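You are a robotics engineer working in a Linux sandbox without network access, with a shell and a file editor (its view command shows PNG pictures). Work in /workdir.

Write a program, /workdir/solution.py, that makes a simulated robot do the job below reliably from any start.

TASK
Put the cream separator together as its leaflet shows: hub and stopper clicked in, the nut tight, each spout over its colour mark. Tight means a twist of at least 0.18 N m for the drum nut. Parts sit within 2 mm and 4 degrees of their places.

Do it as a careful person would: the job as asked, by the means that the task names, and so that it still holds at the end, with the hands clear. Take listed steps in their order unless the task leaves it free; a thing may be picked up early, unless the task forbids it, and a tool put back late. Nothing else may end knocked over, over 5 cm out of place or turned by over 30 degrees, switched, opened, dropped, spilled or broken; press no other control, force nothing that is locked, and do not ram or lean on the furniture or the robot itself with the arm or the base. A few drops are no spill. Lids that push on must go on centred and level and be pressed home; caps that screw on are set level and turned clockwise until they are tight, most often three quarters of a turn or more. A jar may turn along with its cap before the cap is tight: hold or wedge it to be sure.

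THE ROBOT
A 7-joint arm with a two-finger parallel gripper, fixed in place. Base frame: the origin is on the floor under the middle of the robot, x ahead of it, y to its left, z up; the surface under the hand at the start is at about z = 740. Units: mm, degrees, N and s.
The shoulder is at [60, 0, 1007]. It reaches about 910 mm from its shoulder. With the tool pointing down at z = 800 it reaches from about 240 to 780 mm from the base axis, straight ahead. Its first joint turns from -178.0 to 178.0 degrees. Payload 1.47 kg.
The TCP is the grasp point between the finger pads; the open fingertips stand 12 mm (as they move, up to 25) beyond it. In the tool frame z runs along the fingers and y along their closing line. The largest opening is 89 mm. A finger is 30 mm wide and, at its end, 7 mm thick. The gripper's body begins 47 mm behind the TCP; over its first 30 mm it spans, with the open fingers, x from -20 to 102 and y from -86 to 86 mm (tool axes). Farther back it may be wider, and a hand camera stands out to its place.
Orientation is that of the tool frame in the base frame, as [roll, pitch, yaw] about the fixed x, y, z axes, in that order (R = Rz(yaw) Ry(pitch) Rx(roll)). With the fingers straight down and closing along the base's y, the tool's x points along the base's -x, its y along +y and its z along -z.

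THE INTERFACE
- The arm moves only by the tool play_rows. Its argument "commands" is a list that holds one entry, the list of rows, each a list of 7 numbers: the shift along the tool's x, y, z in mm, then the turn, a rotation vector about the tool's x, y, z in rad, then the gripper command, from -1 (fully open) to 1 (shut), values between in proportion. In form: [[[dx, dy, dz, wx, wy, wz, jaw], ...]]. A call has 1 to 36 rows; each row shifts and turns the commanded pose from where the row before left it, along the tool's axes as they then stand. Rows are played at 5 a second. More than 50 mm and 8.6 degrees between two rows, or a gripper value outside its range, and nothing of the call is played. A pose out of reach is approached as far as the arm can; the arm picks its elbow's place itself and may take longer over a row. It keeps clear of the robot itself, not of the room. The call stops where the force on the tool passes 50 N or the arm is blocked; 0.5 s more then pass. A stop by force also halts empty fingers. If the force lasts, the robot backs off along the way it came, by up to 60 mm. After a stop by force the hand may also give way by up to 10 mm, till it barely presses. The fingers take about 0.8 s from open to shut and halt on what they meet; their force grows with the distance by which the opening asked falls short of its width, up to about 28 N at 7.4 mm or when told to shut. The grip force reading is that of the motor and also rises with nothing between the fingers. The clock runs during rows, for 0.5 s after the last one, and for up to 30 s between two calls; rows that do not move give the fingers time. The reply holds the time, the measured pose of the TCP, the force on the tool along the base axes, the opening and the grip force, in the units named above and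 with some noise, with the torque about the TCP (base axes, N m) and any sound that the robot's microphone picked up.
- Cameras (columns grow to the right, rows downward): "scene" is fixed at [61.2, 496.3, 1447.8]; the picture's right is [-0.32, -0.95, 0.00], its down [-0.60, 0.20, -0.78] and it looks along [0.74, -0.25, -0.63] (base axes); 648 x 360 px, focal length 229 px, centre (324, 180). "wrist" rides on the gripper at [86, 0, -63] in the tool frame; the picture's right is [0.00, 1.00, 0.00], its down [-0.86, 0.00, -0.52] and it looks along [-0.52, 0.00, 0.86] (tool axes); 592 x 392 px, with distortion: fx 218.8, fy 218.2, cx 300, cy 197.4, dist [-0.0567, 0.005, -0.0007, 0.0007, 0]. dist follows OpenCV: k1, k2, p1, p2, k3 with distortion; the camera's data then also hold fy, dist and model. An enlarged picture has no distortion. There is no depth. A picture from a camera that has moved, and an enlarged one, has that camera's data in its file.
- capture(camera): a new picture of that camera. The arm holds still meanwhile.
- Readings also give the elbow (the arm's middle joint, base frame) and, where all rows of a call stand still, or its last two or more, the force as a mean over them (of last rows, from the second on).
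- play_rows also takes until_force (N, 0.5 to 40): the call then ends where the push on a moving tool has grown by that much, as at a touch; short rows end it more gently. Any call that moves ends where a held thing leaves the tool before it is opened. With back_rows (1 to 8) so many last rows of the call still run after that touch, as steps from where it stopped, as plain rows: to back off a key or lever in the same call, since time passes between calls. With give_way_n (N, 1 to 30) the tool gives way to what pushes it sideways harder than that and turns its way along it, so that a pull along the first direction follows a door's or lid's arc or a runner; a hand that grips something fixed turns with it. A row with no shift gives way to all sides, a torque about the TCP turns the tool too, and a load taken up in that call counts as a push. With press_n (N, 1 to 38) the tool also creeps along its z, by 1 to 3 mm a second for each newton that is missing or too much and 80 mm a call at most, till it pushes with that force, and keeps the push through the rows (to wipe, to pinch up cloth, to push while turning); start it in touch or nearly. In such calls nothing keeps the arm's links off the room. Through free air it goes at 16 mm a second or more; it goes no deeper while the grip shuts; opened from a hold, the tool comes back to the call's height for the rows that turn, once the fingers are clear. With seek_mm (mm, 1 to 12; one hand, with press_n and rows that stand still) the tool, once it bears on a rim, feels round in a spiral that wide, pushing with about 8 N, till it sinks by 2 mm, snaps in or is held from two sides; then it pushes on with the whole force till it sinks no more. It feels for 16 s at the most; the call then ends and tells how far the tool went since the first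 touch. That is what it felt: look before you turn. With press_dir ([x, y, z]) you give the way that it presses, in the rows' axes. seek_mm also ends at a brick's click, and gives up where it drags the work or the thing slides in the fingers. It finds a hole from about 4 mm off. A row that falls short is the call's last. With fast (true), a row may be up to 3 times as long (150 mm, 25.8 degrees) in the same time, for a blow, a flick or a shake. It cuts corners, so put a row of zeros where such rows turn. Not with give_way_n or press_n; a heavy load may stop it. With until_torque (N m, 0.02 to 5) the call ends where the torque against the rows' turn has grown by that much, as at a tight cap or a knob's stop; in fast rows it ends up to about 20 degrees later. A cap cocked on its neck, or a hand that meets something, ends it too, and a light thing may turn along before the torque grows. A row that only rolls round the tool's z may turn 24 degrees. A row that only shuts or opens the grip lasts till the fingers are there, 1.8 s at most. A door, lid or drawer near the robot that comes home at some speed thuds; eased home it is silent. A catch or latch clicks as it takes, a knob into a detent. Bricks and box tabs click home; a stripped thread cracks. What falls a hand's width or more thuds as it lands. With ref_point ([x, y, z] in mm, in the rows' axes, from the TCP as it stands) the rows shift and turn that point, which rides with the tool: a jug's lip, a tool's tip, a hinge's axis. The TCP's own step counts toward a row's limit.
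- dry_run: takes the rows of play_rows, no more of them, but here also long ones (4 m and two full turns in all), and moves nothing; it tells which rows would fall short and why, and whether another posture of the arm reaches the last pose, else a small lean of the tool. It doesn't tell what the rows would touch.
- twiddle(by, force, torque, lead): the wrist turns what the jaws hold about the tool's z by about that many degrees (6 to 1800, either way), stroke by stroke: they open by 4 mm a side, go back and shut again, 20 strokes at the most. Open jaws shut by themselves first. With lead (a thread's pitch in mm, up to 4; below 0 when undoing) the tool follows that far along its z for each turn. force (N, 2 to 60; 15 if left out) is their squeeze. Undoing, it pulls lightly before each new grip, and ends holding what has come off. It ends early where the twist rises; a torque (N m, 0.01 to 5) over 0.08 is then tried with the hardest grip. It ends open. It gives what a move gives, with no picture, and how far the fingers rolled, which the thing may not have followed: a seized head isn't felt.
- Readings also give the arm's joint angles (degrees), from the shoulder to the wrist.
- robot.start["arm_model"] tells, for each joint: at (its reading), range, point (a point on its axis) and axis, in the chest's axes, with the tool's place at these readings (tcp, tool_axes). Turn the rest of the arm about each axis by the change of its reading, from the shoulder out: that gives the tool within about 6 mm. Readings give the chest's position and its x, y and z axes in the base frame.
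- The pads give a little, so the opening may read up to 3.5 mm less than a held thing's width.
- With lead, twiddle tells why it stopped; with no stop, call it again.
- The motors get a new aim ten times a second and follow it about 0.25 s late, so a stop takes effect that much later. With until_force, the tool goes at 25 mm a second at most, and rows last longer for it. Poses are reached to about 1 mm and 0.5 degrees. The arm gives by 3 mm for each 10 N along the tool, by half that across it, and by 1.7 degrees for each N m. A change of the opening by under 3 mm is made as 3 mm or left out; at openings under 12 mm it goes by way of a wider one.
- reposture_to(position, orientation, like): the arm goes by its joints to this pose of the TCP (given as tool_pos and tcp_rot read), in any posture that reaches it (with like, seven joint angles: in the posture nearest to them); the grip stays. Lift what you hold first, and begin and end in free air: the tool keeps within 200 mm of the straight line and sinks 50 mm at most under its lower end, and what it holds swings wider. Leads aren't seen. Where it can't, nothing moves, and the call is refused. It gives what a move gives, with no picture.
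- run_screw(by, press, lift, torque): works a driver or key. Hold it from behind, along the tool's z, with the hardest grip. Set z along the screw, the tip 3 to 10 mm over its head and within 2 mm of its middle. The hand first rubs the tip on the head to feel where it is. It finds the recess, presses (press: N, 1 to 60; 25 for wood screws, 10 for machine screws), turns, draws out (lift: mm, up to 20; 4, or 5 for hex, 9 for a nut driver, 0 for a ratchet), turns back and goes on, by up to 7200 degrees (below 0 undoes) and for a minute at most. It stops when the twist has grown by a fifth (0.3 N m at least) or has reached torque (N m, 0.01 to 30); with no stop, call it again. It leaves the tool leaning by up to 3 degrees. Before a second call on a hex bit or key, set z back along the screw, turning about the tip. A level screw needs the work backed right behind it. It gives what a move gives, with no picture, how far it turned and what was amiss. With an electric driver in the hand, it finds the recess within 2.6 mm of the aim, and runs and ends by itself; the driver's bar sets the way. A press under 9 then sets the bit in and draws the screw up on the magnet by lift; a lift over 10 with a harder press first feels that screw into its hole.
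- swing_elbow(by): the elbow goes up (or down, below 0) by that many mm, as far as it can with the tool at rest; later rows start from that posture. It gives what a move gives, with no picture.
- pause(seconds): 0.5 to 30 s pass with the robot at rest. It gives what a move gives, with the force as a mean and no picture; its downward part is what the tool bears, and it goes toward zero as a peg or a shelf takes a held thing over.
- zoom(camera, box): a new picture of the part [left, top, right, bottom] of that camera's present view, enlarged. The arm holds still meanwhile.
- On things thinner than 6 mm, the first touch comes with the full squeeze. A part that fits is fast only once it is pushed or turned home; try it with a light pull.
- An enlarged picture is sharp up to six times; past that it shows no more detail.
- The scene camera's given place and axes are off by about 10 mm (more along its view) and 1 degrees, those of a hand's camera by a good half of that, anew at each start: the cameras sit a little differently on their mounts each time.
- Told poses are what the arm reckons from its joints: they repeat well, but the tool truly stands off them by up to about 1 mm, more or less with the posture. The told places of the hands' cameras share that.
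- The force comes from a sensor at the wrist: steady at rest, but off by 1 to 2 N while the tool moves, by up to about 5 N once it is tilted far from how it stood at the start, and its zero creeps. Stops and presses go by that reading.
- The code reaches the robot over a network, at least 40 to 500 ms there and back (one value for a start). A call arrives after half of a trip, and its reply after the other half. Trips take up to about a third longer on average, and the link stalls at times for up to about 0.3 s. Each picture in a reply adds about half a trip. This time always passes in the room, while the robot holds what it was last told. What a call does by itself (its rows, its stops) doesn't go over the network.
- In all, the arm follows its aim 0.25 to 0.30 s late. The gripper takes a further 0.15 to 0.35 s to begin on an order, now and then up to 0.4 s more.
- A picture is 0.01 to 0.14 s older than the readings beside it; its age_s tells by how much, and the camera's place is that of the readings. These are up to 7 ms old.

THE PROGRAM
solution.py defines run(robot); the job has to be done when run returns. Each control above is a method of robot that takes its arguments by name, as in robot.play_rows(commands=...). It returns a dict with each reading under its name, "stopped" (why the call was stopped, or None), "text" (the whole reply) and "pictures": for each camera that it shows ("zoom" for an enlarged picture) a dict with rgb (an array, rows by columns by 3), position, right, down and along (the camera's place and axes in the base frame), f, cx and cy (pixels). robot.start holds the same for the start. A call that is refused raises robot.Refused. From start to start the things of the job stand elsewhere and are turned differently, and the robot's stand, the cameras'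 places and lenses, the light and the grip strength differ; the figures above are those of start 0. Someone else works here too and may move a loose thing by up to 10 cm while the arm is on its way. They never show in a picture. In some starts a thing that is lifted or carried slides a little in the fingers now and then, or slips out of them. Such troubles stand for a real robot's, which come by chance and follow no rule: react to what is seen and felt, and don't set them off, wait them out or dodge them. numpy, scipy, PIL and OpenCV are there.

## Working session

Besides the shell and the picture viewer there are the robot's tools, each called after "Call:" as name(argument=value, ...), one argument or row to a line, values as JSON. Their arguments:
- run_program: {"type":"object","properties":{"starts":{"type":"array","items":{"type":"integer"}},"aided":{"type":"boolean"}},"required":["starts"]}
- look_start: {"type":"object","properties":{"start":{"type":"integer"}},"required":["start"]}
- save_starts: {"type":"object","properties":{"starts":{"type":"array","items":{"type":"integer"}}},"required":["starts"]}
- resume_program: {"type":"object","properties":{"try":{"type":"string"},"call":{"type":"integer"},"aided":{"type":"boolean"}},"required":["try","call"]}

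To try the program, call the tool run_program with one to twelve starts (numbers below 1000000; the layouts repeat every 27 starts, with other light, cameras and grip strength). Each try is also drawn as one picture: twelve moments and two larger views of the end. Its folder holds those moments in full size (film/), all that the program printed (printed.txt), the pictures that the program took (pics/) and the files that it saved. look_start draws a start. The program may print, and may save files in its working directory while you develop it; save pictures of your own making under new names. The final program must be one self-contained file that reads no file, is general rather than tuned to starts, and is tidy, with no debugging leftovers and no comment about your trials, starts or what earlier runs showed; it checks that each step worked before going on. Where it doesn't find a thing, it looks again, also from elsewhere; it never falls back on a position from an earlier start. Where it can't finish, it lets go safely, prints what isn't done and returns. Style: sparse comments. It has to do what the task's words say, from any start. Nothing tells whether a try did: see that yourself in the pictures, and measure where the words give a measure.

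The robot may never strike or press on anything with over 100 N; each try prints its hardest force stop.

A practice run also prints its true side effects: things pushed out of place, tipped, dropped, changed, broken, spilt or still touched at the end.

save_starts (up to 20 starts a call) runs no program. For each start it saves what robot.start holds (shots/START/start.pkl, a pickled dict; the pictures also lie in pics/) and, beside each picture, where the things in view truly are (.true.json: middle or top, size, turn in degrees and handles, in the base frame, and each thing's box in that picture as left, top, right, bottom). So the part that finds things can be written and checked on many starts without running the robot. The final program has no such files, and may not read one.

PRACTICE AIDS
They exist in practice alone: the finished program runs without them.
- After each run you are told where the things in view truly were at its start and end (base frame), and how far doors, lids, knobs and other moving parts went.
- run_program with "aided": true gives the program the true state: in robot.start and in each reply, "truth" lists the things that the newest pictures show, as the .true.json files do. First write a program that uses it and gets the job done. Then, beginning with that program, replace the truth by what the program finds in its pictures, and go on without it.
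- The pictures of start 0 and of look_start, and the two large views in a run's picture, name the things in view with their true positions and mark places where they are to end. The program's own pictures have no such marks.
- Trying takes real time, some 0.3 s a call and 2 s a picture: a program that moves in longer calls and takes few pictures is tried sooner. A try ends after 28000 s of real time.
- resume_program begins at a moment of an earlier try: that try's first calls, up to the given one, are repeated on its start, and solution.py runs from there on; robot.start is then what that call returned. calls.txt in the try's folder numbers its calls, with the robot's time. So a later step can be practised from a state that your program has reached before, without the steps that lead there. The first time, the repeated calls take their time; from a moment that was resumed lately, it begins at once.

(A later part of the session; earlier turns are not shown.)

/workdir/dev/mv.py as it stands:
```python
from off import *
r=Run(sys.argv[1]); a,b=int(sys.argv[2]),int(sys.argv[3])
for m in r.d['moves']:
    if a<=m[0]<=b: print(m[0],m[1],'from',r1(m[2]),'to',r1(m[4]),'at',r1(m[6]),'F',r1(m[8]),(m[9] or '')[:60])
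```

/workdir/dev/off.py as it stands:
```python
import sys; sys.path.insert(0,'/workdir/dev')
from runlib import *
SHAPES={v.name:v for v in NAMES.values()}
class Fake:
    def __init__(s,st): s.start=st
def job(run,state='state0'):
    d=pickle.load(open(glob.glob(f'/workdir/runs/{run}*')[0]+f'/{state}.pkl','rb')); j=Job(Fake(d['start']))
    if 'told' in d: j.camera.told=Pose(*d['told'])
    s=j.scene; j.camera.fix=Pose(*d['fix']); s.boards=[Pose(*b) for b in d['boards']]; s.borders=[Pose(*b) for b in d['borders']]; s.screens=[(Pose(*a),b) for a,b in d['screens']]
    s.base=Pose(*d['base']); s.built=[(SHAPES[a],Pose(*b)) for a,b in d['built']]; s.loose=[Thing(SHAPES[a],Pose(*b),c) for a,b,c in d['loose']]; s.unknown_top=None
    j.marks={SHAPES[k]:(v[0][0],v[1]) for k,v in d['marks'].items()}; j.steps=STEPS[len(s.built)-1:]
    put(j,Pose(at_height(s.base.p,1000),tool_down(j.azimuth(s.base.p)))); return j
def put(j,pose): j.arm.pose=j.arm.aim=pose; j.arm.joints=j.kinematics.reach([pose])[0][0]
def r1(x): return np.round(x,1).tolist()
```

```bash
cd /workdir && cat src/i_job.py
```

```text
# ---------------------------------------------------------------- the job

STEPS = [(HUB, 84), (GASKET, 92), *((DISC, 94 + 5 * i) for i in range(5)), (NECKED, 119), (HOOD, 96), (NUT, 150),
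         (SKIM, 90), (CREAM, 126), (CHAMBER, 162), (FLOAT, 171), (BOWL, 188), (STOPPER, 198.5)]
# How far above its seat a part may be let go, and the push with which it is set down.
RELEASE = {HUB: (11, 7), GASKET: (2.5, 3), DISC: (None, 3), NECKED: (None, 3), HOOD: (2.5, 6), NUT: (11.5, 4),
           FLOAT: (5, 3), STOPPER: (8, 5)}
PRESSED = HUB, NUT, STOPPER
STEM_LEDGE, TWIST, NUT_OPENING, CHUTE_WIDTH = 132, .27, 44., 19.8


def stance(shape, tool):
    """How a part stands to its seat when let go: the gasket tilts, to keep the fingers off the hub's stem."""
    if shape is not GASKET:
        return Pose()
    out = unit(tool.p * [1, 1, 0])
    return Pose().turned(turn(np.cross(UP, out), 28), out * shape.radius).shifted(-.5 * out)


class Job(Worker):
    def __init__(self, robot):
        super().__init__(robot)
        self.steps, self.marks, self.shunned = list(STEPS), {}, []
        self.as_taken, self.placed = None, False

    # ------------------------------------------------------------ planning

    def find_mark(self, wanted):
        """Finds the bearing of a spout's mark, from as near its front as may be; anew if the housing was moved."""
        scene, turns = self.scene, [0, 180, 90, -90, 30, 210, 120, -60]
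        past_chute = 22 * any(shape.has_chute for shape, _ in scene.built)
        for squint in range(24, 64, 5):
            if wanted in self.marks and norm(self.marks[wanted][0] - scene.base.p) < 6:
                return
            views, past_chute = self.gauge(turns.pop(0)), -past_chute
            bases = [self.as_shown(view) for view in views]
            for shape, side in (SKIM, 225), (CREAM, 135):
                found = mark_bearing(shape.colour, views, bases, scene.loose + scene.tower[1:])
                if found is not None:
                    turns.insert(0, found + side + past_chute - self.azimuth(scene.base.p))
                    if min(abs(wrap(found - bearing(view.pose.p - scene.base.p))) for view in views) < squint:
                        self.marks[shape] = scene.base.p, found
        raise Stuck(f'the mark for the {wanted.name} was not found')

    def seat(self, shape, height):
        """Where a part belongs: in the ring beneath it, and as near the housing's axis as that allows."""
        ring = self.scene.ring[1].p
        p = self.scene.base.p + at_height(ring * (.6 if shape.radius > 50 else 1), height)
        return Pose(p, turn(UP, self.marks[shape][1]) if shape.has_chute else np.eye(3))

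    def seats(self, shape, height):
        if shape.has_chute:
            self.find_mark(shape)
        return [self.seat(shape, height) * Pose(R=turn(UP, yaw)) for yaw in range(0, 360, 360 if shape.has_chute else 20)]

    def best_seat(self, shape, grip, tool, seats, room, costs=0.):
        """The tool's pose for setting down a part held that way, and its cost."""
        poses = [seat * stance(shape, tool) * tool for seat in seats]
        q, effort = self.effort(poses, [pose.shifted(UP * 90) for pose in poses])
        if shape:
            slope = angle(poses[0](self.camera.mount.p) - seats[0].p, UP)
            effort += crowding(85 - slope, 0, 30)
        lift = UP * {DISC: 6, NECKED: 6, NUT: 8, FLOAT: 1, GASKET: 3}.get(shape, 0)

        def extra(i):
            links, back = self.kinematics.links(q[i]), -35 * poses[i].axis
            gap, floor = np.min([room.gaps(poses[i].shifted(d), grip.parting, links=links + d) for d in (lift, back)], 0)
            return crowding(gap, -2, 4) + crowding(floor, -9, -2)

        best, cost = cheapest(effort + costs, extra)
        return None if best is None else poses[best], cost

    def plan(self, thing, seats=()):
        """The best way to take the thing, such that it can also be set on one of the seats."""
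        ways, room, cloud, known = grasps(thing), Room(self.scene, thing), thing.cloud, {}
        sunk = room.clearance(cloud, box_distance)
        sunk = max(sunk, -2) * (sunk < 2.5)
        tools = [thing.pose * way.tool for way in ways]
        q, costs = self.effort(tools, [t.shifted(UP * 50) for t in tools], [t.shifted(-55 * t.axis) for t in tools])
        for pose in self.shunned:
            costs += [6 * (norm(t.p - pose.p) < 15 and abs(t.R[:, 1] @ pose.R[:, 1]) > .95) for t in tools]

        def extra(i):
            grip, shut = ways[i].grip, tools[i]
            tool = shut.shifted(shut.axis * (finger_tip(grip.width) - finger_tip(grip.opening)))
            floor = min(room.floor(tool.shifted(-d * tool.axis), grip.opening) for d in (0, 5, 10, 16))
            cost = crowding(min(floor, room.floor(shut, grip.width)) - sunk, *((-1.6, -.3) if grip.shallow else (-.5, 3)))
            if cost < np.inf:
                gap, floor = room.gaps(tool, grip.opening, links=self.kinematics.links(q[i]))
                cost += crowding(min(gap, floor + 9, room.gaps(shut, grip.width)[0] + 2), 0, 7)
            if cost < np.inf:
                cost += crowding(Room.nearest(cloud, tool, hand_boxes(grip.opening)), 1, 3)
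                cost += crowding(Room.nearest(cloud, shut, hand_boxes(grip.width)), -2.5, -2)
                cost += crowding(min(min(room.gaps(tool.shifted(-d * tool.axis), grip.opening)) for d in (25, 55)), 0, 7)
            if seats and cost < np.inf:
                local = ways[i].tool
                key = i if thing.shape.has_chute else (grip, *np.round([*local.R[2], local.p[2], norm(local.p)], 2))
                if key not in known:
                    known[key] = self.best_seat(thing.shape, grip, local, seats, room)[1]
                cost += known[key]
            return cost

        best, cost = cheapest(costs + [way.cost for way in ways], extra)
        return (None if best is None else ways[best]), cost

    # ------------------------------------------------------------ taking

    def locate(self, shape):
        """The loose thing of that shape that is best taken next, searching for it if need be."""
        scene = self.scene
        wanted = [step[0] for step in self.steps]
        for attempt in range(6):
            missing = list((Counter(wanted) - Counter(thing.shape for thing in scene.loose)).elements())
            if shape not in missing or (attempt > 3 and missing.count(shape) < wanted.count(shape)):
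                return max((thing for thing in scene.loose if thing.shape is shape),
                           key=lambda thing: thing.middle[2] - .02 * norm(thing.middle - scene.base.p))
            spot = self.last_seen.get(shape)
            if attempt < 2 and spot is not None:
                self.search(missing, spot, (0, 180) if attempt else (-70, 70))
            elif attempt == 2 and spot is not None:
                scene.loose += sorted(self.search_tower(*self.steps[0]), key=lambda thing: thing.score)[-1:]
            elif 3 <= attempt < 5:
                self.survey(wanted, (-70, 70) if attempt == 3 else (0, 180), missing)
        raise Stuck(f'the {shape.name} was not found')

    def forget(self, thing):
        self.scene.loose.remove(thing)
        self.last_seen[thing.shape] = thing.middle

    def confirm(self, thing):
        """Looks at the thing from where the hand is; tells how far it was from where it was thought."""
        view, others = self.photo(np.vstack([thing.cloud, around(thing.middle, thing.shape.extent + 15)])), self.scene.others(thing)
        levels = () if thing.middle[2] > TABLE + 80 else (TABLE, MAT, MAT + 8)
        now = settle(thing, [view], others, levels, 16)

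        def distance(to):
            return max(norm(to.middle - thing.middle), min(angle(to.pose.axis, thing.pose.axis) / 2, 6 / (to.score + .01)))

        moved = distance(now)
        if now.score < .33 or moved > 12:
            self.forget(thing)
            raise Mishap(f'the {thing.shape.name} is not where it was')
        if now.pose.tilt > 1 and thing.views and moved < 6:
            both = settle(now, [view] + thing.views[:2], others, levels, 6)
            if judge(now.shape, both.pose, [view], others, 1., (.3, .3, .3, .5)).score > .88 * now.score:
                now = both
        now.pose = Room(self.scene, thing).grounded(now, unit(view.pose.p - now.middle))
        if now.shape.has_chute:
            aim_chute(now, [view] + thing.views[:2] * int(moved < 3), others)
        thing.views, moved = [view] + thing.views * int(moved < 6), distance(now)
        thing.pose = now.pose
        return moved

    def pick(self, thing, seats=(), choosy=False):
        """Takes the thing and lifts it; False if there is no way to, or, when choosy, only a poor one."""
        arm = self.arm
        for _ in range(4):
            way, cost = self.plan(thing, seats)
            if way is None or (choosy and cost > 18 and self.plan(thing)[1] < cost - 12):
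                return False
            if abs(arm.opening - way.grip.opening) > 3:
                self.open_to(way.grip.opening)
            self.travel(thing.pose * way.tool * Pose(-55 * UP))
            if self.confirm(thing) < 2:
                break
        self.close_on(thing, way)
        self.forget(thing)
        held = arm.pose.inverse() * thing.pose
        self.hold(thing.shape, held.shifted(-Y_AXIS * (held * way.tool).p[1]), way.grip)
        arm.ease_off(UP, 12, 30)
        self.check_hold()
        if not way.grip.fits(arm.opening):
            arm.feel(arm.pose.shifted(-UP * 30))
            self.let_go()
            raise Mishap(f'the {thing.shape.name} slid in the fingers')
        return True

    def hold(self, shape, pose, grip):
        self.held, self.as_taken, self.grip = Thing(shape, pose), pose, grip

    def close_on(self, thing, way):
        grip, tool = way.grip, thing.pose * way.tool
        arm, axis = self.arm, tool.axis
        growth = finger_tip(grip.width) - finger_tip(grip.opening)
        touched = arm.feel(tool.shifted(-7 * axis), force=4., step=4.)
        if not touched:
            arm.move(tool.shifted(-7 * axis))
            touched = arm.feel(tool.shifted(axis * (growth + 1.5) * grip.shallow), step=1.2)
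        short = (tool.p - arm.pose.p) @ axis + growth
        if not touched or short < 2 + way.reach - .7 * grip.reaches[-1]:
            if touched and not grip.shallow:
                arm.shift(-axis * growth)
            arm.grip(0)
            if grip.fits(arm.opening):
                return
            arm.grip(grip.opening)
        arm.shift(-55 * axis)
        self.shunned.append(tool)
        self.forget(thing)
        raise Mishap(f'the fingers did not get round the {thing.shape.name}')

    def lift_out(self, disc):
        """Takes a hemmed-in disc by spreading the fingers' lowest corners in its bore; False if there is no way to."""
        arm, corner = self.arm, Pose((15, 0, -finger_tip(0)))
        if disc.shape not in (DISC, NECKED) or disc.pose.tilt > 40 or disc.middle[2] > TABLE + 80:
            return False

        def in_bore(R):
            return Pose(disc.pose((0, 0, disc.shape.height - BORE.reaches[0])), R) * corner

        self.open_to(BORE.opening)
        ways = [swing(UP, disc.pose.axis) @ tool_down(yaw, BORE.lean) for yaw in range(0, 360, 15)]
        R = self.choose([in_bore(R).shifted(UP * 12) for R in ways], 0., 4., 12.).R
        self.travel(in_bore(R) * Pose(-55 * UP))
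        self.confirm(disc)
        over = in_bore(R).shifted(disc.pose.axis * 12)
        arm.feel(over, force=4., step=4.)
        arm.trim(over)
        arm.feel(in_bore(R), step=1.5)
        arm.grip(BORE.width)
        self.forget(disc)
        self.hold(disc.shape, arm.pose.inverse() * disc.pose, BORE)
        arm.ease_off(UP, 12, 40)
        if not self.sight_held(self.photo((arm.pose * self.held.pose)(disc.shape.cloud))):
            self.let_go()
            raise Mishap(f'the {disc.shape.name} did not come along')
        return True

    def in_the_way(self, thing):
        """Loose things near the thing, the nearest first, each with whether it lies on it."""
        rows, own = [], thing.cloud[::2]
        for other in self.scene.loose:
            if other is not thing and norm(other.middle - thing.middle) < other.shape.extent + thing.shape.extent + 30:
                d = other.cloud[::2, None] - own
                over = (norm(d[..., :2]) < 2.5) & (d[..., 2] > 0)
                rows.append((norm(d).min(), other, over.sum() > 2 * np.sum((norm(d[..., :2]) < 2.5) & (d[..., 2] < 0)) + 1))
        return [(other, on) for gap, other, on in sorted(rows, key=lambda row: row[0]) if gap < 30]

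    def set_aside(self, thing, seats=()):
        """Moves the thing to where there is room, turned so that it can be taken to the seats."""
        if not (self.pick(thing) or self.lift_out(thing)):
            return False
        self.lay_down(seats)
        return True

    def lay_down(self, seats=()):
        scene, shape = self.scene, self.held.shape
        self.sight_held(self.photo((self.arm.pose * self.held.pose)(shape.cloud)))
        own, room = self.held.pose, Room(scene)
        back = unit(own.axis * own.axis[2] - UP + 1e-6 * X_AXIS)
        places, costs = [], []
        rests = shape.rests + HALFWAY.get(shape, ()) * int(own.axis[2] > -.6)
        for rest, yaw in product(np.radians(rests), range(0, 360, 30)):
            R = turn(UP, yaw) @ swing(own.axis * np.cos(rest) + back * np.sin(rest), UP) @ own.R
            for place, free in scene.free_places(shape, R) if (R @ own.R.T)[2, 2] < -.2 else ():
                places.append(place)
                costs.append(norm(place.p - self.arm.pose.p) / 150 + 8 * (1 - free / 45) ** 2
                             + ((norm((place.p - scene.shoulder)[:2]) - 520) / 90) ** 2
                             + (rest > 0) * (min(rest, 1.35) ** 7 * (shape in HALFWAY) + 3 + (wrap(bearing(-place.axis) - self.azimuth(place.p)) / 90) ** 2))
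        order = np.argsort(costs)[:1500]
        tool, places, costs = own.inverse(), [places[i] for i in order], np.array(costs)[order]
        choices = []
        while places and len(choices) < 12 and not (choices and choices[-1][0] < 12):
            goal = self.best_seat(None, self.grip, tool, places, room, costs)[0]
            if goal is None:
                break
            laid = Thing(shape, goal * own)
            on_rim = shape in (DISC, NECKED) and laid.pose.tilt > 20
            choices.append((self.plan(laid, seats)[1] if seats and not on_rim else 0, goal, laid, on_rim))
            costs += [9 * (norm(place.p - laid.pose.p) < 70 and angle(place.axis, laid.pose.axis) < 20) for place in places]
        if not choices:
            raise Stuck(f'there is no room to lay down the {shape.name}')
        _, goal, laid, on_rim = min(choices, key=lambda choice: choice[0])
        self.travel(goal.shifted(UP * 20))
        self.arm.feel(goal.shifted(-UP * 3), force=2.5)
        self.check_hold()
        if not on_rim:
< truncated lines 280-431 >
...d home, ready for that."""
        d, shape = thing.pose.p - seat.p, thing.shape
        off, high, tilt = (2.5, RELEASE[shape][0] + 1, 9) if shape in PRESSED else (1.6, 1.6, 2.5)
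        off += 2 * (shape in ROAMING)
        turned = shape.has_chute and angle(thing.pose.R[:, 0], seat.R[:, 0]) > 2.5
        return thing.score > .25 and norm(d[:2]) < off and -3 < d[2] < high and thing.pose.tilt < tilt and not turned

    def over_axis(self, level, opening, wrist=None):
        """Brings the upright hand over the tower with its finger ends at that level."""
        arm, scene = self.arm, self.scene
        point = scene.base(at_height(scene.built[-1][1].p, level + finger_tip(opening)))
        poses = [Pose(point, tool_down(yaw)) for yaw in range(0, 360, 15)]
        costs = 0. if wrist is None else ((np.degrees(self.kinematics.reach(poses)[0][:, 6]) - wrist) / 30) ** 2
        pose = self.choose(poses, costs, -20., 10., opening)
        self.open_to(opening)
        self.travel(pose.shifted(UP * 15))
        arm.move(pose)
        return pose

    def touch(self, pose, level):
        """Feels down from the pose for a top that should be at the level; tells how much higher it is."""
        arm = self.arm
        aim = Pose(at_height(pose.p, self.scene.base.p[2] + level + finger_tip(arm.opening)), pose.R)
        if not arm.feel(aim.shifted(UP * 5), step=3.):
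            arm.feel(aim.shifted(-UP * 4), step=1.)
        return arm.pose.p[2] - aim.p[2]

    def press_home(self, level):
        """Presses a part's top till it clicks, giving way sideways so as not to drag the tower."""
        arm = self.arm
        pose = self.over_axis(level + 20, 0.)
        arm.rest(3)
        free = arm.force
        self.touch(pose, level)
        for _ in range(24):
            arm.rest(2)
            force = arm.force - free
            if force[2] > (12 if arm.clicks else 41):
                break
            step = (np.r_[np.clip(.17 * force[:2], -1, 1), -1.6] + .3 * heading(self.azimuth(pose.p))) @ arm.pose.R
            arm.play([[*step, 0, 0, 0, arm.jaw]])
        arm.move(pose.shifted(UP * 10), step=4.)
        if arm.clicks:
            return True
        arm.move(pose)
        high = self.touch(pose, level)
        arm.move(pose)
        return abs(high) < 1.2

    def stacked(self, level):
        """Feels on both sides of the stem whether the discs stand as high as they should."""
        pose = self.over_axis(self.scene.top + 14, 22.)
        for _ in range(3):
            high = self.touch(pose, level)
            if high < 2:
                break
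            self.arm.feel(self.arm.pose.shifted(-UP * 6), force=7.)
            self.arm.shift(UP * 12)
            pose = Pose(pose.p, pose.R @ turn(UP, -60 * np.sign(self.arm.joints[6])))
            self.arm.move(pose)
        self.arm.move(pose)
        return high

    def centre_gasket(self, height):
        """Works the gasket toward the middle of the hub's flange; tells whether it lies flat around the step there."""
        scene = self.scene
        for near in (1.1, 1.1, 1.1, 1.3, 1.5, 1.5):
            seat = self.seat(GASKET, height)
            view = self.look(around(seat.p, 62), slant(self.azimuth(seat.p) + 180, 18), 190.)
            if not self.place_tower([view], others=[(GASKET, seat)]):
                self.gauge()
                continue
            seat = self.seat(GASKET, height)
            riding = [seat.shifted(d * heading(a) + .9 * UP) for d in (2, 4, 6.5, 9, 12) for a in range(0, 360, 20)]
            gasket = best_of([judge(GASKET, pose, [view], scene.others(), 1.5, (1, 1, .3, .8)) for pose in [seat] + riding])
            off = (gasket.pose.p - seat.p) * [1, 1, 0]
            if gasket.score < .4 or norm(off) < near:
                return gasket.score >= .4
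            self.pinch_gasket(seat.p + 2 * UP, off)
        return False

    def pinch_gasket(self, point, off):
        """Pinches the gasket and the flange beneath it into line, leaning to pass the stem."""
        arm, opening = self.arm, min(2 * GASKET.radius + 6 + max(2 * norm(off), 6), 86)
        ways = list(product((0, -15, 15, -30, 30), (-90, 90), (36, 42)))
        poses = [Pose(point, tool_down(bearing(off) + beside + side, lean)) * Pose(UP * (5 - finger_tip(opening)))
                 for beside, side, lean in ways]
        pose = self.choose(poses, np.array([(beside / 12) ** 2 for beside, _, _ in ways]), 0., 4., opening)
        self.open_to(opening)
        self.travel(pose.shifted(UP * 35))
        if not arm.feel(pose, step=3.):
            arm.grip(2 * GASKET.radius + .5)
            arm.grip(opening)
        arm.ease_off(UP, 20, 45)

    def true_up(self, part):
        """Brings a part of the tower onto the housing's axis; tells whether it is near enough."""
        (shape, place), bias = part, np.zeros(3)
        self.gauge()
        for _ in range(5):
            if norm(place.p[:2]) < .9:
                break
            out = unit(place.p * [1, 1, 0])
            self.nudge(shape, self.scene.base(at_height(-bias, place.p[2])), bearing(out))
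            self.gauge()
            bias += .5 * out * (out @ place.p)
        return norm(place.p[:2]) < 1.7

    def nudge(self, shape, seat, off):
        """Closes the fingers on a part where it ought to be; a wide ring is only pushed, by the outer finger."""
        arm, grip = self.arm, GRIPS[shape][0]
        shut, radius = (13.5, shape.radius - 13.5 / 2) if grip.radius else (0, 0)
        point = seat + UP * (grip.height - 2 + finger_tip(grip.width))
        ways = list(product((0, -15, 15, -30, 30), (-90, 90)))
        poses = [Pose(point + radius * heading(off + beside), tool_down(off + beside + flip)) for beside, flip in ways]
        pose = self.choose(poses, np.array([(beside / 10) ** 2 for beside, _ in ways]), -2., 2., grip.opening + 2)
        self.open_to(grip.opening + 2)
        self.travel(pose.shifted(UP * 25))
        if not arm.feel(pose, step=3.):
            arm.trim(pose)
            arm.grip(shut)
            arm.grip(grip.opening + 2)
        arm.ease_off(UP, 16, 40)

    def aim_spouts(self):
        """The rings may creep round while others are put on them: turns each spout back over its mark."""
        scene, disturbed = self.scene, False
        spouts = [part for part in scene.built if part[0].has_chute]
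        for _ in range(8):
            for shape, _ in spouts:
                self.find_mark(shape)
            views = self.gauge(self.marks[SKIM][1] + 225 - self.azimuth(scene.base.p))
            astray = [(part, off) for part in spouts if abs(off := self.sight_chute(*part, views)) > 2]
            if astray:
                self.turn_spout(*astray[0][0], astray[0][1])
            elif not disturbed:
                return
            else:
                self.true_up(scene.built[-1])
            disturbed = bool(astray)
        raise Stuck('the spouts do not stay over their marks')

    def sight_chute(self, shape, place, views):
        """Brings a spout's bearing up to date; tells how far it is from its mark's."""
        view = min(views, key=lambda view: angle(view.pose.p - self.scene.base.p, place.R[:, 0]))
        spout = Thing(shape, self.as_shown(view) * place)
        others = [thing for thing in self.scene.others() if thing.shape is not shape]
        if not any(aim_chute(spout, [view], others, span) for span in (12., 60.)):
            raise Mishap(f'the chute of the {shape.name} does not show')
        place.R = spout.pose.R
        return wrap(bearing(place.R[:, 0]) - self.marks[shape][1])

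    def turn_spout(self, shape, place, off):
        """Pinches the chute where it ought to be, leaning out to pass the bowl."""
        arm, step = self.arm, np.clip(off, -11, 11)
        toward, opening = bearing(place.R[:, 0]) - step, 34 + 3.9 * abs(step)
        point = self.scene.base(at_height(96 * heading(toward), place.p[2] + 14))
        poses = [Pose(point, tool_down(toward, lean) @ turn(UP, flip)) * Pose(UP * (11 - finger_tip(opening)))
                 for lean, flip in product(range(-70, 1, 6), (0, 180))]
        pose = self.choose(poses, 0., 1., 6., opening)
        self.open_to(opening)
        self.travel(pose * Pose(-45 * UP))
        if not arm.feel(pose, step=3.):
            arm.trim(pose)
            arm.grip(CHUTE_WIDTH - .5)
            arm.grip(CHUTE_WIDTH + 14)
        arm.ease_off(-pose.axis, 20, 50)

    def tighten(self, nut, height):
        """Screws the nut down and tries its twist; tells whether it is tight on the hood."""
        arm, hood = self.arm, self.scene.built[-2]
        self.take_nut(min(nut.pose.p[2] - self.scene.base.p[2], height + 11), -70)
        arm.play([[0, 0, 0, 0, 0, np.radians(10), arm.jaw]] * 12, press_n=5, until_torque=.3)
        for retries in (3, 2, 1, 0):
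            tight = any(self.screw_down() for _ in range(5))
            arm.grip(NUT_OPENING)
            arm.shift(UP * 30)
            self.gauge()
            if not (tight and retries) or norm(hood[1].p[:2]) < 1.45:
                break
            self.take_nut(height, 60)
            arm.play([[0, 0, 0, 0, 0, np.radians(-10), arm.jaw]] * 12)
            arm.grip(NUT_OPENING)
            arm.shift(UP * 30)
            self.true_up(hood)
            self.take_nut(height, -70)
        pose = self.over_axis(self.scene.top + 8, 23.)
        high = self.touch(pose, height + NUT.height)
        arm.move(pose)
        return tight and abs(high) < 2

    def take_nut(self, level, wrist):
        pose = self.over_axis(self.scene.top + 8, NUT_OPENING, wrist)
        self.arm.feel(Pose(at_height(pose.p, self.scene.base.p[2] + level + 3 + finger_tip(2 * NUT.radius)), pose.R))
        self.arm.grip(0)

    def screw_down(self):
        self.arm.note(self.robot.twiddle(by=1800, force=15, torque=.3, lead=1.5))
        return 'torque' in (self.arm.stopped or '') and self.holds_twist()

    def holds_twist(self):
        arm = self.arm
        arm.rest(3)
        free = arm.twist
        arm.grip(0)
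        for _ in range(15):
            arm.play([[0, 0, 0, 0, 0, np.radians(1), arm.jaw]])
            if arm.twist - free > TWIST:
                break
        tight = arm.twist - free > TWIST
        arm.grip(NUT_OPENING)
        return tight

    def finish(self, thing, height):
        if thing.shape is NUT:
            return self.tighten(thing, height)
        if thing.shape in PRESSED and not self.press_home(height + thing.shape.height):
            return False
        return thing.shape not in ROAMING or self.true_up(self.scene.built[-1]) or thing.shape is STOPPER

    def secure(self, shape, height):
        """Finishes the part that was put on and counts it to the tower; where it sits wrong, it is loose again."""
        scene, place = self.scene, Pose(UP * height)
        high = self.stacked(height + shape.height) if shape in (DISC, NECKED) else None
        if self.centre_gasket(height) if shape is GASKET else high is not None and abs(high) < 2:
            scene.built.append((shape, place))
            return True
        thing, right = self.inspect(shape, height)
        if shape in ROAMING:
            place = Pose(at_height(thing.pose.p - scene.base.p, height), swing(thing.pose.axis, UP) @ thing.pose.R)
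        if right and shape not in (GASKET, DISC) and not (shape is NECKED and high > 0):
            scene.built.append((shape, place))
            try:
                right = self.finish(thing, height)
            finally:
                scene.built.pop()
            if right:
                scene.built.append((shape, place))
                return True
        things = [thing] * (thing.score > .3 and not scene.under_seat(thing, height))
        if not things or thing.score < .5:
            things += self.search_tower(shape, height)
        if things:
            scene.loose.append(best_of(things))
        return False

    # ------------------------------------------------------------ the steps

    def attempt(self, shape, height, choosy):
        seats = self.seats(shape, height)
        if self.held and self.held.shape is not shape:
            self.lay_down()
        if not self.held and not self.placed:
            thing = self.locate(shape)
            near = self.in_the_way(thing)
            for other, on in near:
                if on and self.set_aside(other):
                    return False
            if not self.pick(thing, seats, choosy):
                if not (self.set_aside(thing, seats) or any(self.set_aside(other) for other, _ in near)):
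                    self.forget(thing)
                    raise Mishap(f'there is no way to take the {shape.name}')
                return False
        if not self.placed:
            self.arm.clicks, loose = 0, len(self.scene.loose)
            try:
                self.put_on(height)
            finally:
                over_tower = norm((self.arm.pose.p - self.scene.base.p)[:2]) < shape.radius + 45
                self.placed = over_tower and not self.held and len(self.scene.loose) == loose
        secured, self.placed = self.secure(shape, height), False
        if not secured:
            raise Mishap(f'the {shape.name} does not sit right')
        return True

    def mount(self, shape, height):
        for tries in range(12):
            try:
                if self.attempt(shape, height, tries % 3 == 0):
                    return
            except (Mishap, self.robot.Refused) as mishap:
                print(f'Trying again: {mishap}.')
        raise Stuck(f'the {shape.name} could not be put on')

    def persist(self, step, *details):
        """Does a step, over again after a mishap."""
        for _ in range(3):
            try:
                return step(*details)
            except (Mishap, self.robot.Refused) as mishap:
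                print(f'Trying again: {mishap}.')
        return step(*details)

    def assemble(self):
        self.persist(self.get_bearings)
        self.persist(self.survey, [shape for shape, _ in self.steps])
        while self.steps:
            self.mount(*self.steps[0])
            self.steps.pop(0)
        self.persist(self.aim_spouts)

    def withdraw(self):
        """Lays down what is still in the hand, and takes the hand clear."""
        arm = self.arm
        try:
            if self.held:
                self.lay_down()
        except (Stuck, Mishap) as trouble:
            print(f'Setting it down where it is: {trouble}.')
        if self.held:
            arm.feel(Pose(at_height(arm.pose.p, TABLE), arm.pose.R), step=4.)
            self.let_go()
        arm.grip(arm.opening + 8)
        arm.shift(UP * 60)


def run(robot):
    job = Job(robot)
    try:
        job.assemble()
        print('The cream separator is put together.')
    except (Stuck, Mishap, robot.Refused) as trouble:
        left = ', '.join(shape.name for shape, _ in job.steps) or 'the check of the spouts'
        print(f'Stopped: {trouble}. Not done: {left}.')
    job.withdraw()
```

```bash
cd /workdir && sed -n 278,434p src/i_job.py
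```

```text
        self.check_hold()
        if not on_rim:
            scene.loose.append(laid)
        elif laid.pose.tilt > 60:
            self.roll_down(laid.pose)
        self.let_go()

    def roll_down(self, pose):
        """Lets a disc that stands on its rim turn between the fingers till it can only fall upright."""
        tilts = np.radians(np.linspace(pose.tilt, 45, 6))[:, None]
        arc = DISC.radius * (np.sin(tilts) * UP - np.cos(tilts) * heading(bearing(pose.axis)))
        self.arm.feel(*(self.arm.pose.shifted(p - arc[0] - 1.5 * UP) for p in arc), force=28., step=1.5)

    def let_go(self):
        arm, shape = self.arm, self.held.shape
        self.last_seen[shape], self.held = (arm.pose * self.held.pose)(shape.middle), None
        arm.grip(self.grip.parting)
        arm.ease_off(UP if shape is GASKET else -arm.pose.axis, 20, 35)

    # ------------------------------------------------------------ putting on

    def sight_held(self, view):
        """Brings the held part's place in the fingers up to date; tells whether it showed there."""
        tool, (shape, pose) = view.tool, self.held
        pose, pads, others = tool * pose, tool((0, 0, finger_tip(self.grip.width) - 5)), self.scene.others()
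        slack = (6, 3 if self.grip.radius else .4, 6, 8)
        best = polish(shape, pose, [view], others, slack, tool.R)
        if best.score < .58:
            down = unit(tool.axis - UP)
            slid = [start.turned(turn(tool.R[:, 1], a), pads).shifted(d * down)
                    for start, slides in ((pose, (0, 6)), (tool * self.as_taken, range(0, 26, 5)))
                    for a in range(-30, 31, 10) for d in slides]
            slid = best_of([judge(shape, start, [view], others, 3., slack, tool.R) for start in slid])
            slid = polish(shape, slid.pose, [view], others, slack, tool.R, 10)
            best = slid if slid.score > 1.1 * best.score else best
        if best.score > .25:
            if shape.has_chute:
                aim_chute(best, [view], others, 6.)
            self.held.pose = tool.inverse() * best.pose
        return best.score > .25

    def goal(self, height):
        """The tool's pose that sets the held part on its seat, turning it no more than needed."""
        shape, pose = self.held
        seat, tilt = self.seat(shape, height), stance(shape, pose.inverse())
        now = self.arm.pose * pose * tilt.inverse()
        return Pose(seat.p, seat.R if shape.has_chute else swing(now.axis, UP) @ now.R) * tilt * pose.inverse()

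    def sight(self, height):
        """Sees the held part and the tower in one picture."""
        shape, pose = self.held
        if not self.grip.fits(self.arm.opening):
            self.lay_down()
            raise Mishap(f'the {shape.name} slid in the fingers')
        view = self.photo(np.vstack([(self.arm.pose * pose)(shape.cloud), around(self.scene.base.p + UP * max(height, 96), 62)]))
        self.sight_held(view)
        return self.place_tower([view], others=[(shape, self.arm.pose * self.held.pose)])

    def viewpoint(self, over):
        """A pose near the one over the tower from which the hand and its load do not hide the tower's rim."""
        shape, place = self.scene.ring
        rim = around(self.scene.base(place((0, 0, shape.height))), shape.girth[-2])
        back = unit(over.R @ self.camera.mount.R[:, 1] * [1, 1, 0])
        poses = [over.shifted(back * d) for d in range(0, 151, 25)]
        costs = [12 * (1 - self.in_sight(pose, rim)) ** 2 + norm(pose.p - over.p) / 40 for pose in poses]
        return poses[np.argmin(costs + .3 * np.minimum(self.kinematics.reach(poses)[1], 99))]

    def carry_over(self, height):
        """Brings the held part over the tower; returns how far above its seat it then is."""
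        scene, shape = self.scene, self.held.shape
        above = 26 if shape in (FLOAT, STOPPER) else max(scene.top - height + 12, 22)
        checked = False
        for _ in range(4):
            before = self.held.pose
            goal, _ = self.best_seat(shape, self.grip, before.inverse(), self.seats(shape, height), Room(scene))
            if goal is None:
                break
            self.travel(self.viewpoint(goal.shifted(UP * (above + 25))))
            if not self.sight(height) and not checked:
                self.gauge()
                checked = True
            elif angle(before.axis, self.held.pose.axis) < 6:
                return above
        self.lay_down()
        raise Mishap(f'the {shape.name} lay badly in the fingers')

    def line_up(self, height, above):
        """Looks and corrects until the held part is straight over its seat."""
        arm = self.arm
        for looks in range(5):
            goal = self.goal(height).shifted(UP * above)
            off = max(norm(goal.p - arm.pose.p), angle(goal.R.T, arm.pose.R.T).max())
            if looks and off < 2.5:
                break
            if arm.feel(goal, force=5., step=5.):
                arm.shift(UP * 10)
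            self.check_hold()
            self.sight(height)

    def put_on(self, height):
        shape = self.held.shape
        above = self.carry_over(height)
        for spread in (1.1, 2, 3):
            self.line_up(height, above)
            if shape.radius > 50:
                self.line_up(height, 15)
            if self.lower(height, spread * (1.8 if shape in (HUB, STOPPER) else 1)):
                return self.let_go()
            self.arm.shift(UP * 10)
        self.arm.shift(UP * above)
        self.lay_down()
        raise Mishap(f'the {shape.name} did not go on')

    def lower(self, height, spread):
        """Lowers the held part till it is near enough its seat; where it catches, tries beside."""
        arm, shape, goal = self.arm, self.held.shape, self.goal(height)
        enough, push = RELEASE.get(shape, (2.5, 3.5))
        if enough is None:
            enough, goal = STEM_LEDGE - height - 5, goal.shifted(UP * 5)
        bearings = (90, 270, 0, 180) if spread < 2 else (90, 270, 30, 210, 150, 330)
        for beside in (np.zeros(3), *(spread * heading(bearing(goal.R[:, 1]) + np.array(bearings)))):
            aim = goal.shifted(beside)
            arm.move(Pose(at_height(aim.p, arm.aim.p[2]), aim.R))
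            arm.feel(aim.shifted(-UP * (1 + push / 2)), force=push)
            self.check_hold()
            if arm.pose.p[2] - goal.p[2] < enough:
                return True
            arm.shift(UP * (3 + push / 2))
        return False

    # ------------------------------------------------------------ making sure

    def inspect(self, shape, height):
        """The part as it now sits on the tower, and whether that is right."""
        scene, seat = self.scene, self.seat(shape, height)
        points = np.vstack([seat(shape.cloud), around(seat.p, 62)])
        toward = bearing(seat.R[:, 0]) + 180 if shape.has_chute else self.azimuth(seat.p)
        views = [self.photo(points)]
        for side in (30, -60, None):
            self.place_tower(views[-1:], others=[(shape, seat)])
            seat, others = self.seat(shape, height), scene.others()
            free = best_of([judge(shape, seat.shifted(UP * z), views, others, 3., (5, 5, 8, 10)) for z in (0, 4, 9, 18)])
            free = settle(free, views, others, (), 10)
            level = judge(shape, seat, views, others, 2.5, (3, 3, .05, .03))
            thing = level if level.score > .92 * free.score else free
            aimed = not shape.has_chute or aim_chute(thing, views, others)
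            right = aimed and self.sits(thing, seat)
            if right or side is None:
                return thing, right
            views = views[-1:] + [self.look(points, slant(toward + side, 22), 220.)]

    @staticmethod
    def sits(thing, seat):
        """Whether the part is on its seat, or, if it has yet to be pressed or screwed home, ready for that."""
        d, shape = thing.pose.p - seat.p, thing.shape
        off, high, tilt = (2.5, RELEASE[shape][0] + 1, 9) if shape in PRESSED else (1.6, 1.6, 2.5)
        off += 2 * (shape in ROAMING)
```

```bash
cd /workdir && dev/lg 063_start26 120 500 | cut -c1-220
```

```text
[124] touch 164.0 +2.4
[138] . play_rows 138 stopped in row 1: the force on the tool passed its limit at 50 N (the ['heard: snap'] [372.9,324.0,928.7] F [-0.2,0.3,
[150] == MOUNTED hub 84 call 150
[150] plan gasket cost 2.5 w 8.8 lean 0 tool tilt 1 [126.5,424.2,781.4]
[153] confirm gasket moved 0.4 0.89 err [-0.4,1.2,-1.0] tilt 0.2/0
[157] gripped w 8.5 reach 3 short 1.5
[160] held 0.74 shift [-1.5,-0.1,0.9] turn 0.2 err [-2.6,0.1,-1.7] tilt 28.1/28
[160] tower True 0.64 [370.3,322.6,738.9] err [-0.7,0.6,-1.0] tilt 0.0/0
[162] held 0.76 shift [-0.2,0.1,0.3] turn 0.4 err [-2.3,0.9,-1.5] tilt 28.8/28
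[162] tower True 0.67 [370.3,322.7,738.9] err [-0.7,0.7,-1.0] tilt 0.0/0
[165] lowered True [[-1.8,1.0,-1.2]] F [0.1,1.1,0.7] w 8.5
[171] tower True 0.72 [370.7,323.0,738.9] err [-0.3,1.0,-1.0] tilt 0.0/0
[171] centred True
[171] == MOUNTED gasket 92 call 171
[171] plan cone disc cost 2.1 w 50 lean 4 tool tilt 4 [244.8,411.1,776.6]
[174] confirm cone disc moved 0.4 0.86 err [-0.5,0.9,-1.2] tilt 0.3/0
[178] gripped w 48.0 reach 6 short -2.3
[181] held 0.79 shift [-1.1,-0.1,0.2] turn 0.7 err [-1.0,0.7,-0.9] tilt 0.7/0
[181] tower True 0.58 [370.5,322.8,738.9] err [-0.5,0.8,-1.0] tilt 0.0/0
[183] held 0.81 shift [0.1,-0.1,-0.1] turn 0.4 err [-1.2,0.8,-1.1] tilt 0.3/1
[183] tower True 0.63 [370.5,322.9,738.9] err [-0.5,0.9,-1.0] tilt 0.0/0
[186] lowered True [[-0.6,-0.1,9.8]] F [-0.4,0.0,0.2] w 48.0
[194] touch 112.0 +0.7
[195] == MOUNTED cone disc 94 call 195
[195] plan cone disc cost 1.0 w 50 lean 0 tool tilt 0 [123.5,532.3,775.8]
[198] confirm cone disc moved 1.0 0.88 err [-0.1,1.0,-0.0] tilt 0.0/0
[202] gripped w 49.5 reach 6 short -2.4
[206] held 0.81 shift [-1.2,-0.2,1.0] turn 0.5 err [-1.4,1.1,-1.0] tilt 0.4/0
[206] tower True 0.62 [370.5,322.7,738.9] err [-0.5,0.7,-1.0] tilt 0.0/0
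[208] held 0.83 shift [0.0,0.0,-0.0] turn 0.1 err [-1.1,0.7,-1.6] tilt 0.2/1
[208] tower True 0.67 [370.4,322.8,738.9] err [-0.6,0.8,-1.0] tilt 0.0/0
[211] lowered True [[0.1,0.2,4.3]] F [-0.3,0.0,0.0] w 49.5
[219] touch 117.0 +1.6
[220] == MOUNTED cone disc 99 call 220
[220] plan cone disc cost 1.1 w 50 lean 0 tool tilt 0 [62.8,593.6,775.7]
[223] confirm cone disc moved 1.1 0.93 err [-0.7,1.2,-0.0] tilt 0.0/0
[227] gripped w 49.5 reach 6 short -2.8
[231] held 0.82 shift [-1.2,-0.1,1.1] turn 0.4 err [-0.7,1.4,-1.2] tilt 0.6/0
[231] tower True 0.62 [370.6,322.6,738.9] err [-0.4,0.6,-1.0] tilt 0.0/0
[233] held 0.85 shift [0.1,-0.1,-0.0] turn 0.2 err [-0.6,1.3,-1.5] tilt 0.4/1
[233] tower True 0.65 [370.5,322.9,738.9] err [-0.5,0.9,-1.0] tilt 0.0/0
[235] lowered True [[0.3,0.0,20.5]] F [-0.4,0.0,-0.1] w 49.5
[243] touch 122.0 +1.5
[244] == MOUNTED cone disc 104 call 244
[244] plan cone disc cost 3.8 w 50 lean 0 tool tilt 1 [224.7,497.8,772.0]
[247] confirm cone disc moved 1.0 0.90 err [-0.5,1.3,-0.0] tilt 0.0/0
[251] gripped w 50.0 reach 2 short 0.3
[254] held 0.83 shift [-1.1,-0.1,1.2] turn 0.5 err [-0.6,1.7,-1.6] tilt 0.7/0
[254] tower True 0.60 [370.6,322.9,738.9] err [-0.4,0.9,-1.0] tilt 0.0/0
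[256] held 0.83 shift [0.0,-0.1,0.0] turn 0.0 err [-1.4,1.5,-1.0] tilt 0.2/0
[256] tower True 0.63 [370.6,323.0,738.9] err [-0.4,1.0,-1.0] tilt 0.0/0
[258] lowered True [[0.3,0.1,20.4]] F [-0.6,-0.3,0.3] w 50.0
[266] touch 127.0 +1.3
[267] == MOUNTED cone disc 109 call 267
[267] plan cone disc cost 4.0 w 50 lean 0 tool tilt 0 [36.0,520.5,772.6]
[271] confirm cone disc moved 0.5 0.90 err [0.5,0.6,-0.0] tilt 0.0/0
[275] gripped w 48.8 reach 2 short 0.4
[278] held 0.73 shift [-1.7,-0.1,1.3] turn 0.4 err [-1.1,1.2,-1.0] tilt 0.5/0
[278] tower True 0.61 [370.5,322.8,738.9] err [-0.5,0.8,-1.0] tilt 0.0/0
[280] held 0.80 shift [-0.0,0.0,0.1] turn 0.3 err [-1.1,1.3,-1.3] tilt 0.6/1
[280] tower True 0.64 [370.7,323.1,738.9] err [-0.3,1.1,-1.0] tilt 0.0/0
[282] . play_rows 282 stopped in row 12: the held thing left the tool; the commanded pose is [] [372.3,321.3,917.3] F [-0.2,-0.2,-0.2] w 28.
[285] !! Trying again: the cone disc slipped out of the fingers.
[286] . play_rows 286 ['heard: pop'] [373.8,320.9,933.7] F [-3.5,-1.8,0.5] w 16.0
[292] touch 132.0 +3.0
[297] touch 132.0 +2.8
[302] touch 132.0 +2.3
[307] tower True 0.68 [369.7,321.7,738.9] err [-1.3,0.7,-1.0] tilt 0.0/0
[310] tower True 0.65 [369.7,321.6,738.9] err [-1.3,0.6,-1.0] tilt 0.0/0
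[312] tower True 0.63 [370.3,321.5,738.9] err [-0.7,0.5,-1.0] tilt 0.0/0
[312] inspect False 0.79 [0.0,-0.0,3.0] err [-0.6,1.5,-0.2] tilt 0.2/0 views 2
[312] !! Trying again: the cone disc does not sit right.
[312] plan cone disc cost 2.4 w 50 lean 8 tool tilt 8 [368.6,323.3,876.3]
[316] confirm cone disc moved 2.3 0.80 err [-1.2,1.0,2.7] tilt 1.0/0
[316] plan cone disc cost 3.4 w 50 lean 8 tool tilt 7 [367.9,323.9,876.2]
[318] confirm cone disc moved 0.1 0.81 err [-1.2,2.0,-2.2] tilt 0.9/0
[322] gripped w 50.0 reach 4 short -3.1
[325] held 0.71 shift [0.3,-0.2,-0.9] turn 1.2 err [-0.8,0.8,-1.2] tilt 1.4/1
[325] tower True 0.54 [369.8,321.4,738.9] err [-1.2,0.4,-1.0] tilt 0.0/0
[327] held 0.79 shift [0.1,-0.0,-0.1] turn 0.1 err [-0.8,1.2,-1.4] tilt 0.3/1
[327] tower True 0.56 [369.9,321.3,738.9] err [-1.1,0.3,-1.0] tilt 0.0/0
[338] lowered True [[1.4,-0.2,21.8],[1.0,-0.4,21.8],[-0.6,0.9,21.5],[-0.7,-0.6,16.0]] F [-0.2,0.3,0.0] w 50.0
[346] touch 132.0 +2.4
[351] touch 132.0 +2.3
[356] touch 132.0 +1.6
[357] == MOUNTED cone disc 114 call 357
[357] plan long necked disc cost 3.3 w 24.6 lean 8 tool tilt 8 [59.9,420.7,794.1]
[360] confirm long necked disc moved 1.2 0.83 err [-0.9,1.1,-0.0] tilt 0.0/0
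[364] gripped w 23.5 reach 3.5 short -0.8
[367] held 0.70 shift [-1.0,-0.0,1.2] turn 0.8 err [-1.0,0.8,-0.8] tilt 0.8/0
[367] tower True 0.55 [370.0,321.5,738.9] err [-1.0,0.5,-1.0] tilt 0.0/0
[369] held 0.73 shift [-0.0,-0.0,0.2] turn 0.0 err [-0.4,0.7,-1.0] tilt 0.1/1
[369] tower True 0.57 [370.0,321.3,738.9] err [-1.0,0.3,-1.0] tilt 0.0/0
[371] lowered True [[-0.1,-0.8,2.8]] F [0.0,0.0,0.4] w 23.5
[379] touch 143.0 +2.2
[384] touch 143.0 +2.6
[389] touch 143.0 +2.6
[394] tower True 0.70 [369.8,321.6,738.9] err [-1.2,0.6,-1.0] tilt 0.0/0
[397] tower True 0.64 [369.9,321.4,738.9] err [-1.1,0.4,-1.0] tilt 0.0/0
[399] tower True 0.60 [370.7,321.3,738.9] err [-0.3,0.3,-1.0] tilt 0.0/0
[399] inspect False 0.69 [-0.4,-0.2,3.6] err [-0.5,1.2,0.4] tilt 1.2/0 views 2
[399] !! Trying again: the long necked disc does not sit right.
[399] plan long necked disc cost 2.3 w 50 lean 8 tool tilt 7 [368.8,323.0,881.9]
[403] confirm long necked disc moved 1.5 0.83 err [-1.0,1.5,-1.0] tilt 0.6/0
[407] gripped w 50.0 reach 6 short -2.8
[410] held 0.70 shift [-0.8,0.0,0.5] turn 0.6 err [-1.3,1.2,-1.9] tilt 0.6/1
[410] tower True 0.49 [370.0,321.5,738.9] err [-1.0,0.5,-1.0] tilt 0.0/0
[412] held 0.72 shift [0.2,-0.0,-0.2] turn 0.6 err [-0.8,1.5,-1.1] tilt 0.7/1
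[412] tower True 0.53 [369.8,321.5,738.9] err [-1.2,0.5,-1.0] tilt 0.0/0
[414] lowered True [[-0.2,-0.3,3.1]] F [0.0,-0.2,0.0] w 50.0
[422] touch 143.0 +2.8
[427] touch 143.0 +2.8
[432] touch 143.0 +2.3
[437] tower True 0.70 [369.9,321.6,738.9] err [-1.1,0.6,-1.0] tilt 0.0/0
[440] tower True 0.65 [369.7,321.4,738.9] err [-1.3,0.4,-1.0] tilt 0.0/0
[442] tower True 0.65 [370.4,321.4,738.9] err [-0.6,0.4,-1.0] tilt 0.0/0
[442] inspect False 0.72 [-0.4,0.0,3.2] err [-0.8,0.5,0.0] tilt 0.7/0 views 2
[442] !! Trying again: the long necked disc does not sit right.
[442] plan long necked disc cost 2.5 w 50 lean 8 tool tilt 8 [368.4,323.4,881.5]
[446] confirm long necked disc moved 0.8 0.81 err [-0.9,0.7,-0.7] tilt 0.8/0
[450] gripped w 50.0 reach 6 short -1.9
[453] held 0.71 shift [-0.8,0.1,0.9] turn 1.6 err [-1.1,1.1,-1.9] tilt 1.5/1
[453] tower True 0.52 [369.7,321.5,738.9] err [-1.3,0.5,-1.0] tilt 0.0/0
[455] held 0.74 shift [0.3,0.0,-0.3] turn 0.2 err [-1.1,1.6,-0.9] tilt 0.5/0
[455] tower True 0.56 [369.7,321.6,738.9] err [-1.3,0.6,-1.0] tilt 0.0/0
[470] lowered False [[0.1,-0.6,38.4],[0.8,-0.7,38.9],[-0.7,0.7,38.6],[-0.6,-0.8,38.5],[0.1,0.7,38.4]] F [-0.3,0.3,0.3] w 50.0
[473] held 0.70 shift [0.1,0.0,-0.0] turn 0.1 err [-0.4,0.8,-1.1] tilt 0.3/1
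[473] tower True 0.36 [369.8,321.2,738.9] err [-1.2,0.2,-1.0] tilt 0.0/0
[475] lowered True [[-0.6,-1.2,11.4]] F [-0.4,0.7,0.2] w 50.0
[483] touch 143.0 -0.3
[484] == MOUNTED long necked disc 119 call 484
[484] plan hood cost 1.5 w 62 lean 4 tool tilt 14 [317.6,600.1,774.4]
[488] confirm hood moved 0.1 0.72 err [-0.8,1.2,-1.1] tilt 14.6/14
[492] gripped w 61.5 reach 15 short -0.2
[495] held 0.70 shift [-0.7,-0.0,-0.0] turn 0.1 err [-0.9,2.1,-1.0] tilt 0.1/0
[495] tower True 0.33 [370.0,321.2,738.9] err [-1.0,0.2,-1.0] tilt 0.0/0
[497] held 0.73 shift [0.0,0.0,-0.0] turn 0.0 err [-1.0,1.7,-1.2] tilt 0.1/0
[497] tower True 0.34 [369.8,321.2,738.9] err [-1.2,0.2,-1.0] tilt 0.0/0
```

```bash
cd /workdir && ./py dev/mv.py 063_start26 278 293 | cut -c1-260; ./py dev/mv.py 063_start26 120 150 | cut -c1-200; ls runs/063_start26 | grep -E '^o(2[789]|30|4[4-9])' 
```

```text
279 feel from [370.1, 323.1, 962.6] to [371.6, 321.6, 939.2] at [372.1, 322.3, 938.9] F [0.3, -0.1, 0.3] 
281 move from [372.1, 322.3, 938.9] to [371.9, 321.9, 939.1] at [371.9, 322.3, 938.8] F [-0.4, -0.2, 0.0] 
282 feel from [371.9, 322.3, 938.8] to [371.9, 321.9, 879.7] at [372.0, 322.2, 917.1] F [-0.2, -0.2, -0.2] stopped in row 12: the held thing left the tool; the command
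283 move from [372.0, 322.2, 917.1] to [372.0, 322.2, 921.6] at [371.7, 322.0, 917.2] F [2.0, 2.2, -7.6] 
284 move from [371.7, 322.0, 917.2] to [372.7, 321.1, 917.2] at [371.7, 322.0, 917.2] F [0.4, 2.6, -7.3] 
285 feel from [371.7, 322.0, 917.2] to [372.7, 321.1, 879.7] at [371.8, 322.0, 917.2] F [-3.1, 0.1, 0.0] stopped in row 4: the force on the tool changed by as much a
286 move from [371.8, 322.0, 917.2] to [371.8, 322.0, 932.2] at [373.5, 321.8, 933.5] F [-3.5, -1.8, 0.5] 
288 move from [373.1, 321.1, 932.2] to [373.1, 321.1, 932.2] at [374.1, 320.5, 930.8] F [-0.4, -0.1, 0.3] 
289 feel from [374.1, 320.5, 930.8] to [370.7, 323.1, 956.8] at [371.4, 322.0, 955.8] F [-0.5, -0.2, 0.1] 
290 move from [371.4, 322.0, 955.8] to [370.7, 323.1, 941.8] at [370.2, 323.3, 941.4] F [-0.6, -0.4, 0.3] 
291 feel from [370.2, 323.3, 941.4] to [370.7, 323.1, 900.8] at [370.9, 322.8, 900.5] F [-0.3, -0.2, 0.2] 
292 feel from [370.9, 322.8, 900.5] to [370.7, 323.1, 891.8] at [370.9, 323.1, 898.7] F [-0.3, -0.1, 0.9] stopped in row 5: the force on the tool changed by as much a
293 feel from [370.9, 323.1, 898.7] to [370.9, 323.1, 892.7] at [371.1, 323.3, 898.6] F [-0.4, -0.2, 1.8] stopped in row 4: the force on the tool changed by as much a
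120 move from [370.8, 337.6, 1001.7] to [370.5, 322.8, 962.1] at [370.4, 322.5, 962.1] F [-0.1, 0.0, -0.1] 
121 move from [370.4, 322.5, 962.1] to [370.5, 322.8, 947.1] at [370.4, 323.0, 947.2] F [0.0, 0.2, -0.1] 
123 feel from [370.4, 322.9, 947.4] to [370.5, 322.8, 932.1] at [370.1, 322.3, 931.2] F [-0.1, 0.2, -0.1] 
124 feel from [370.1, 322.3, 931.2] to [370.5, 322.8, 923.1] at [370.3, 322.5, 929.4] F [-0.1, -0.2, 0.4] stopped in row 6: the force on the tool changed by as much a
150 move from [372.4, 324.7, 928.4] to [370.5, 322.8, 957.1] at [370.3, 322.5, 949.7] F [0.1, 0.1, -0.5] 
o271_see_cone_disc.jpg
o278_tower.jpg
o280_tower.jpg
o307_tower.jpg
o440_tower.jpg
o442_inspect_long_necked_disc.jpg
o442_tower.jpg
o446_see_long_necked_disc.jpg
o453_tower.jpg
o455_tower.jpg
o473_tower.jpg
o488_see_hood.jpg
o495_tower.jpg
o497_tower.jpg
```

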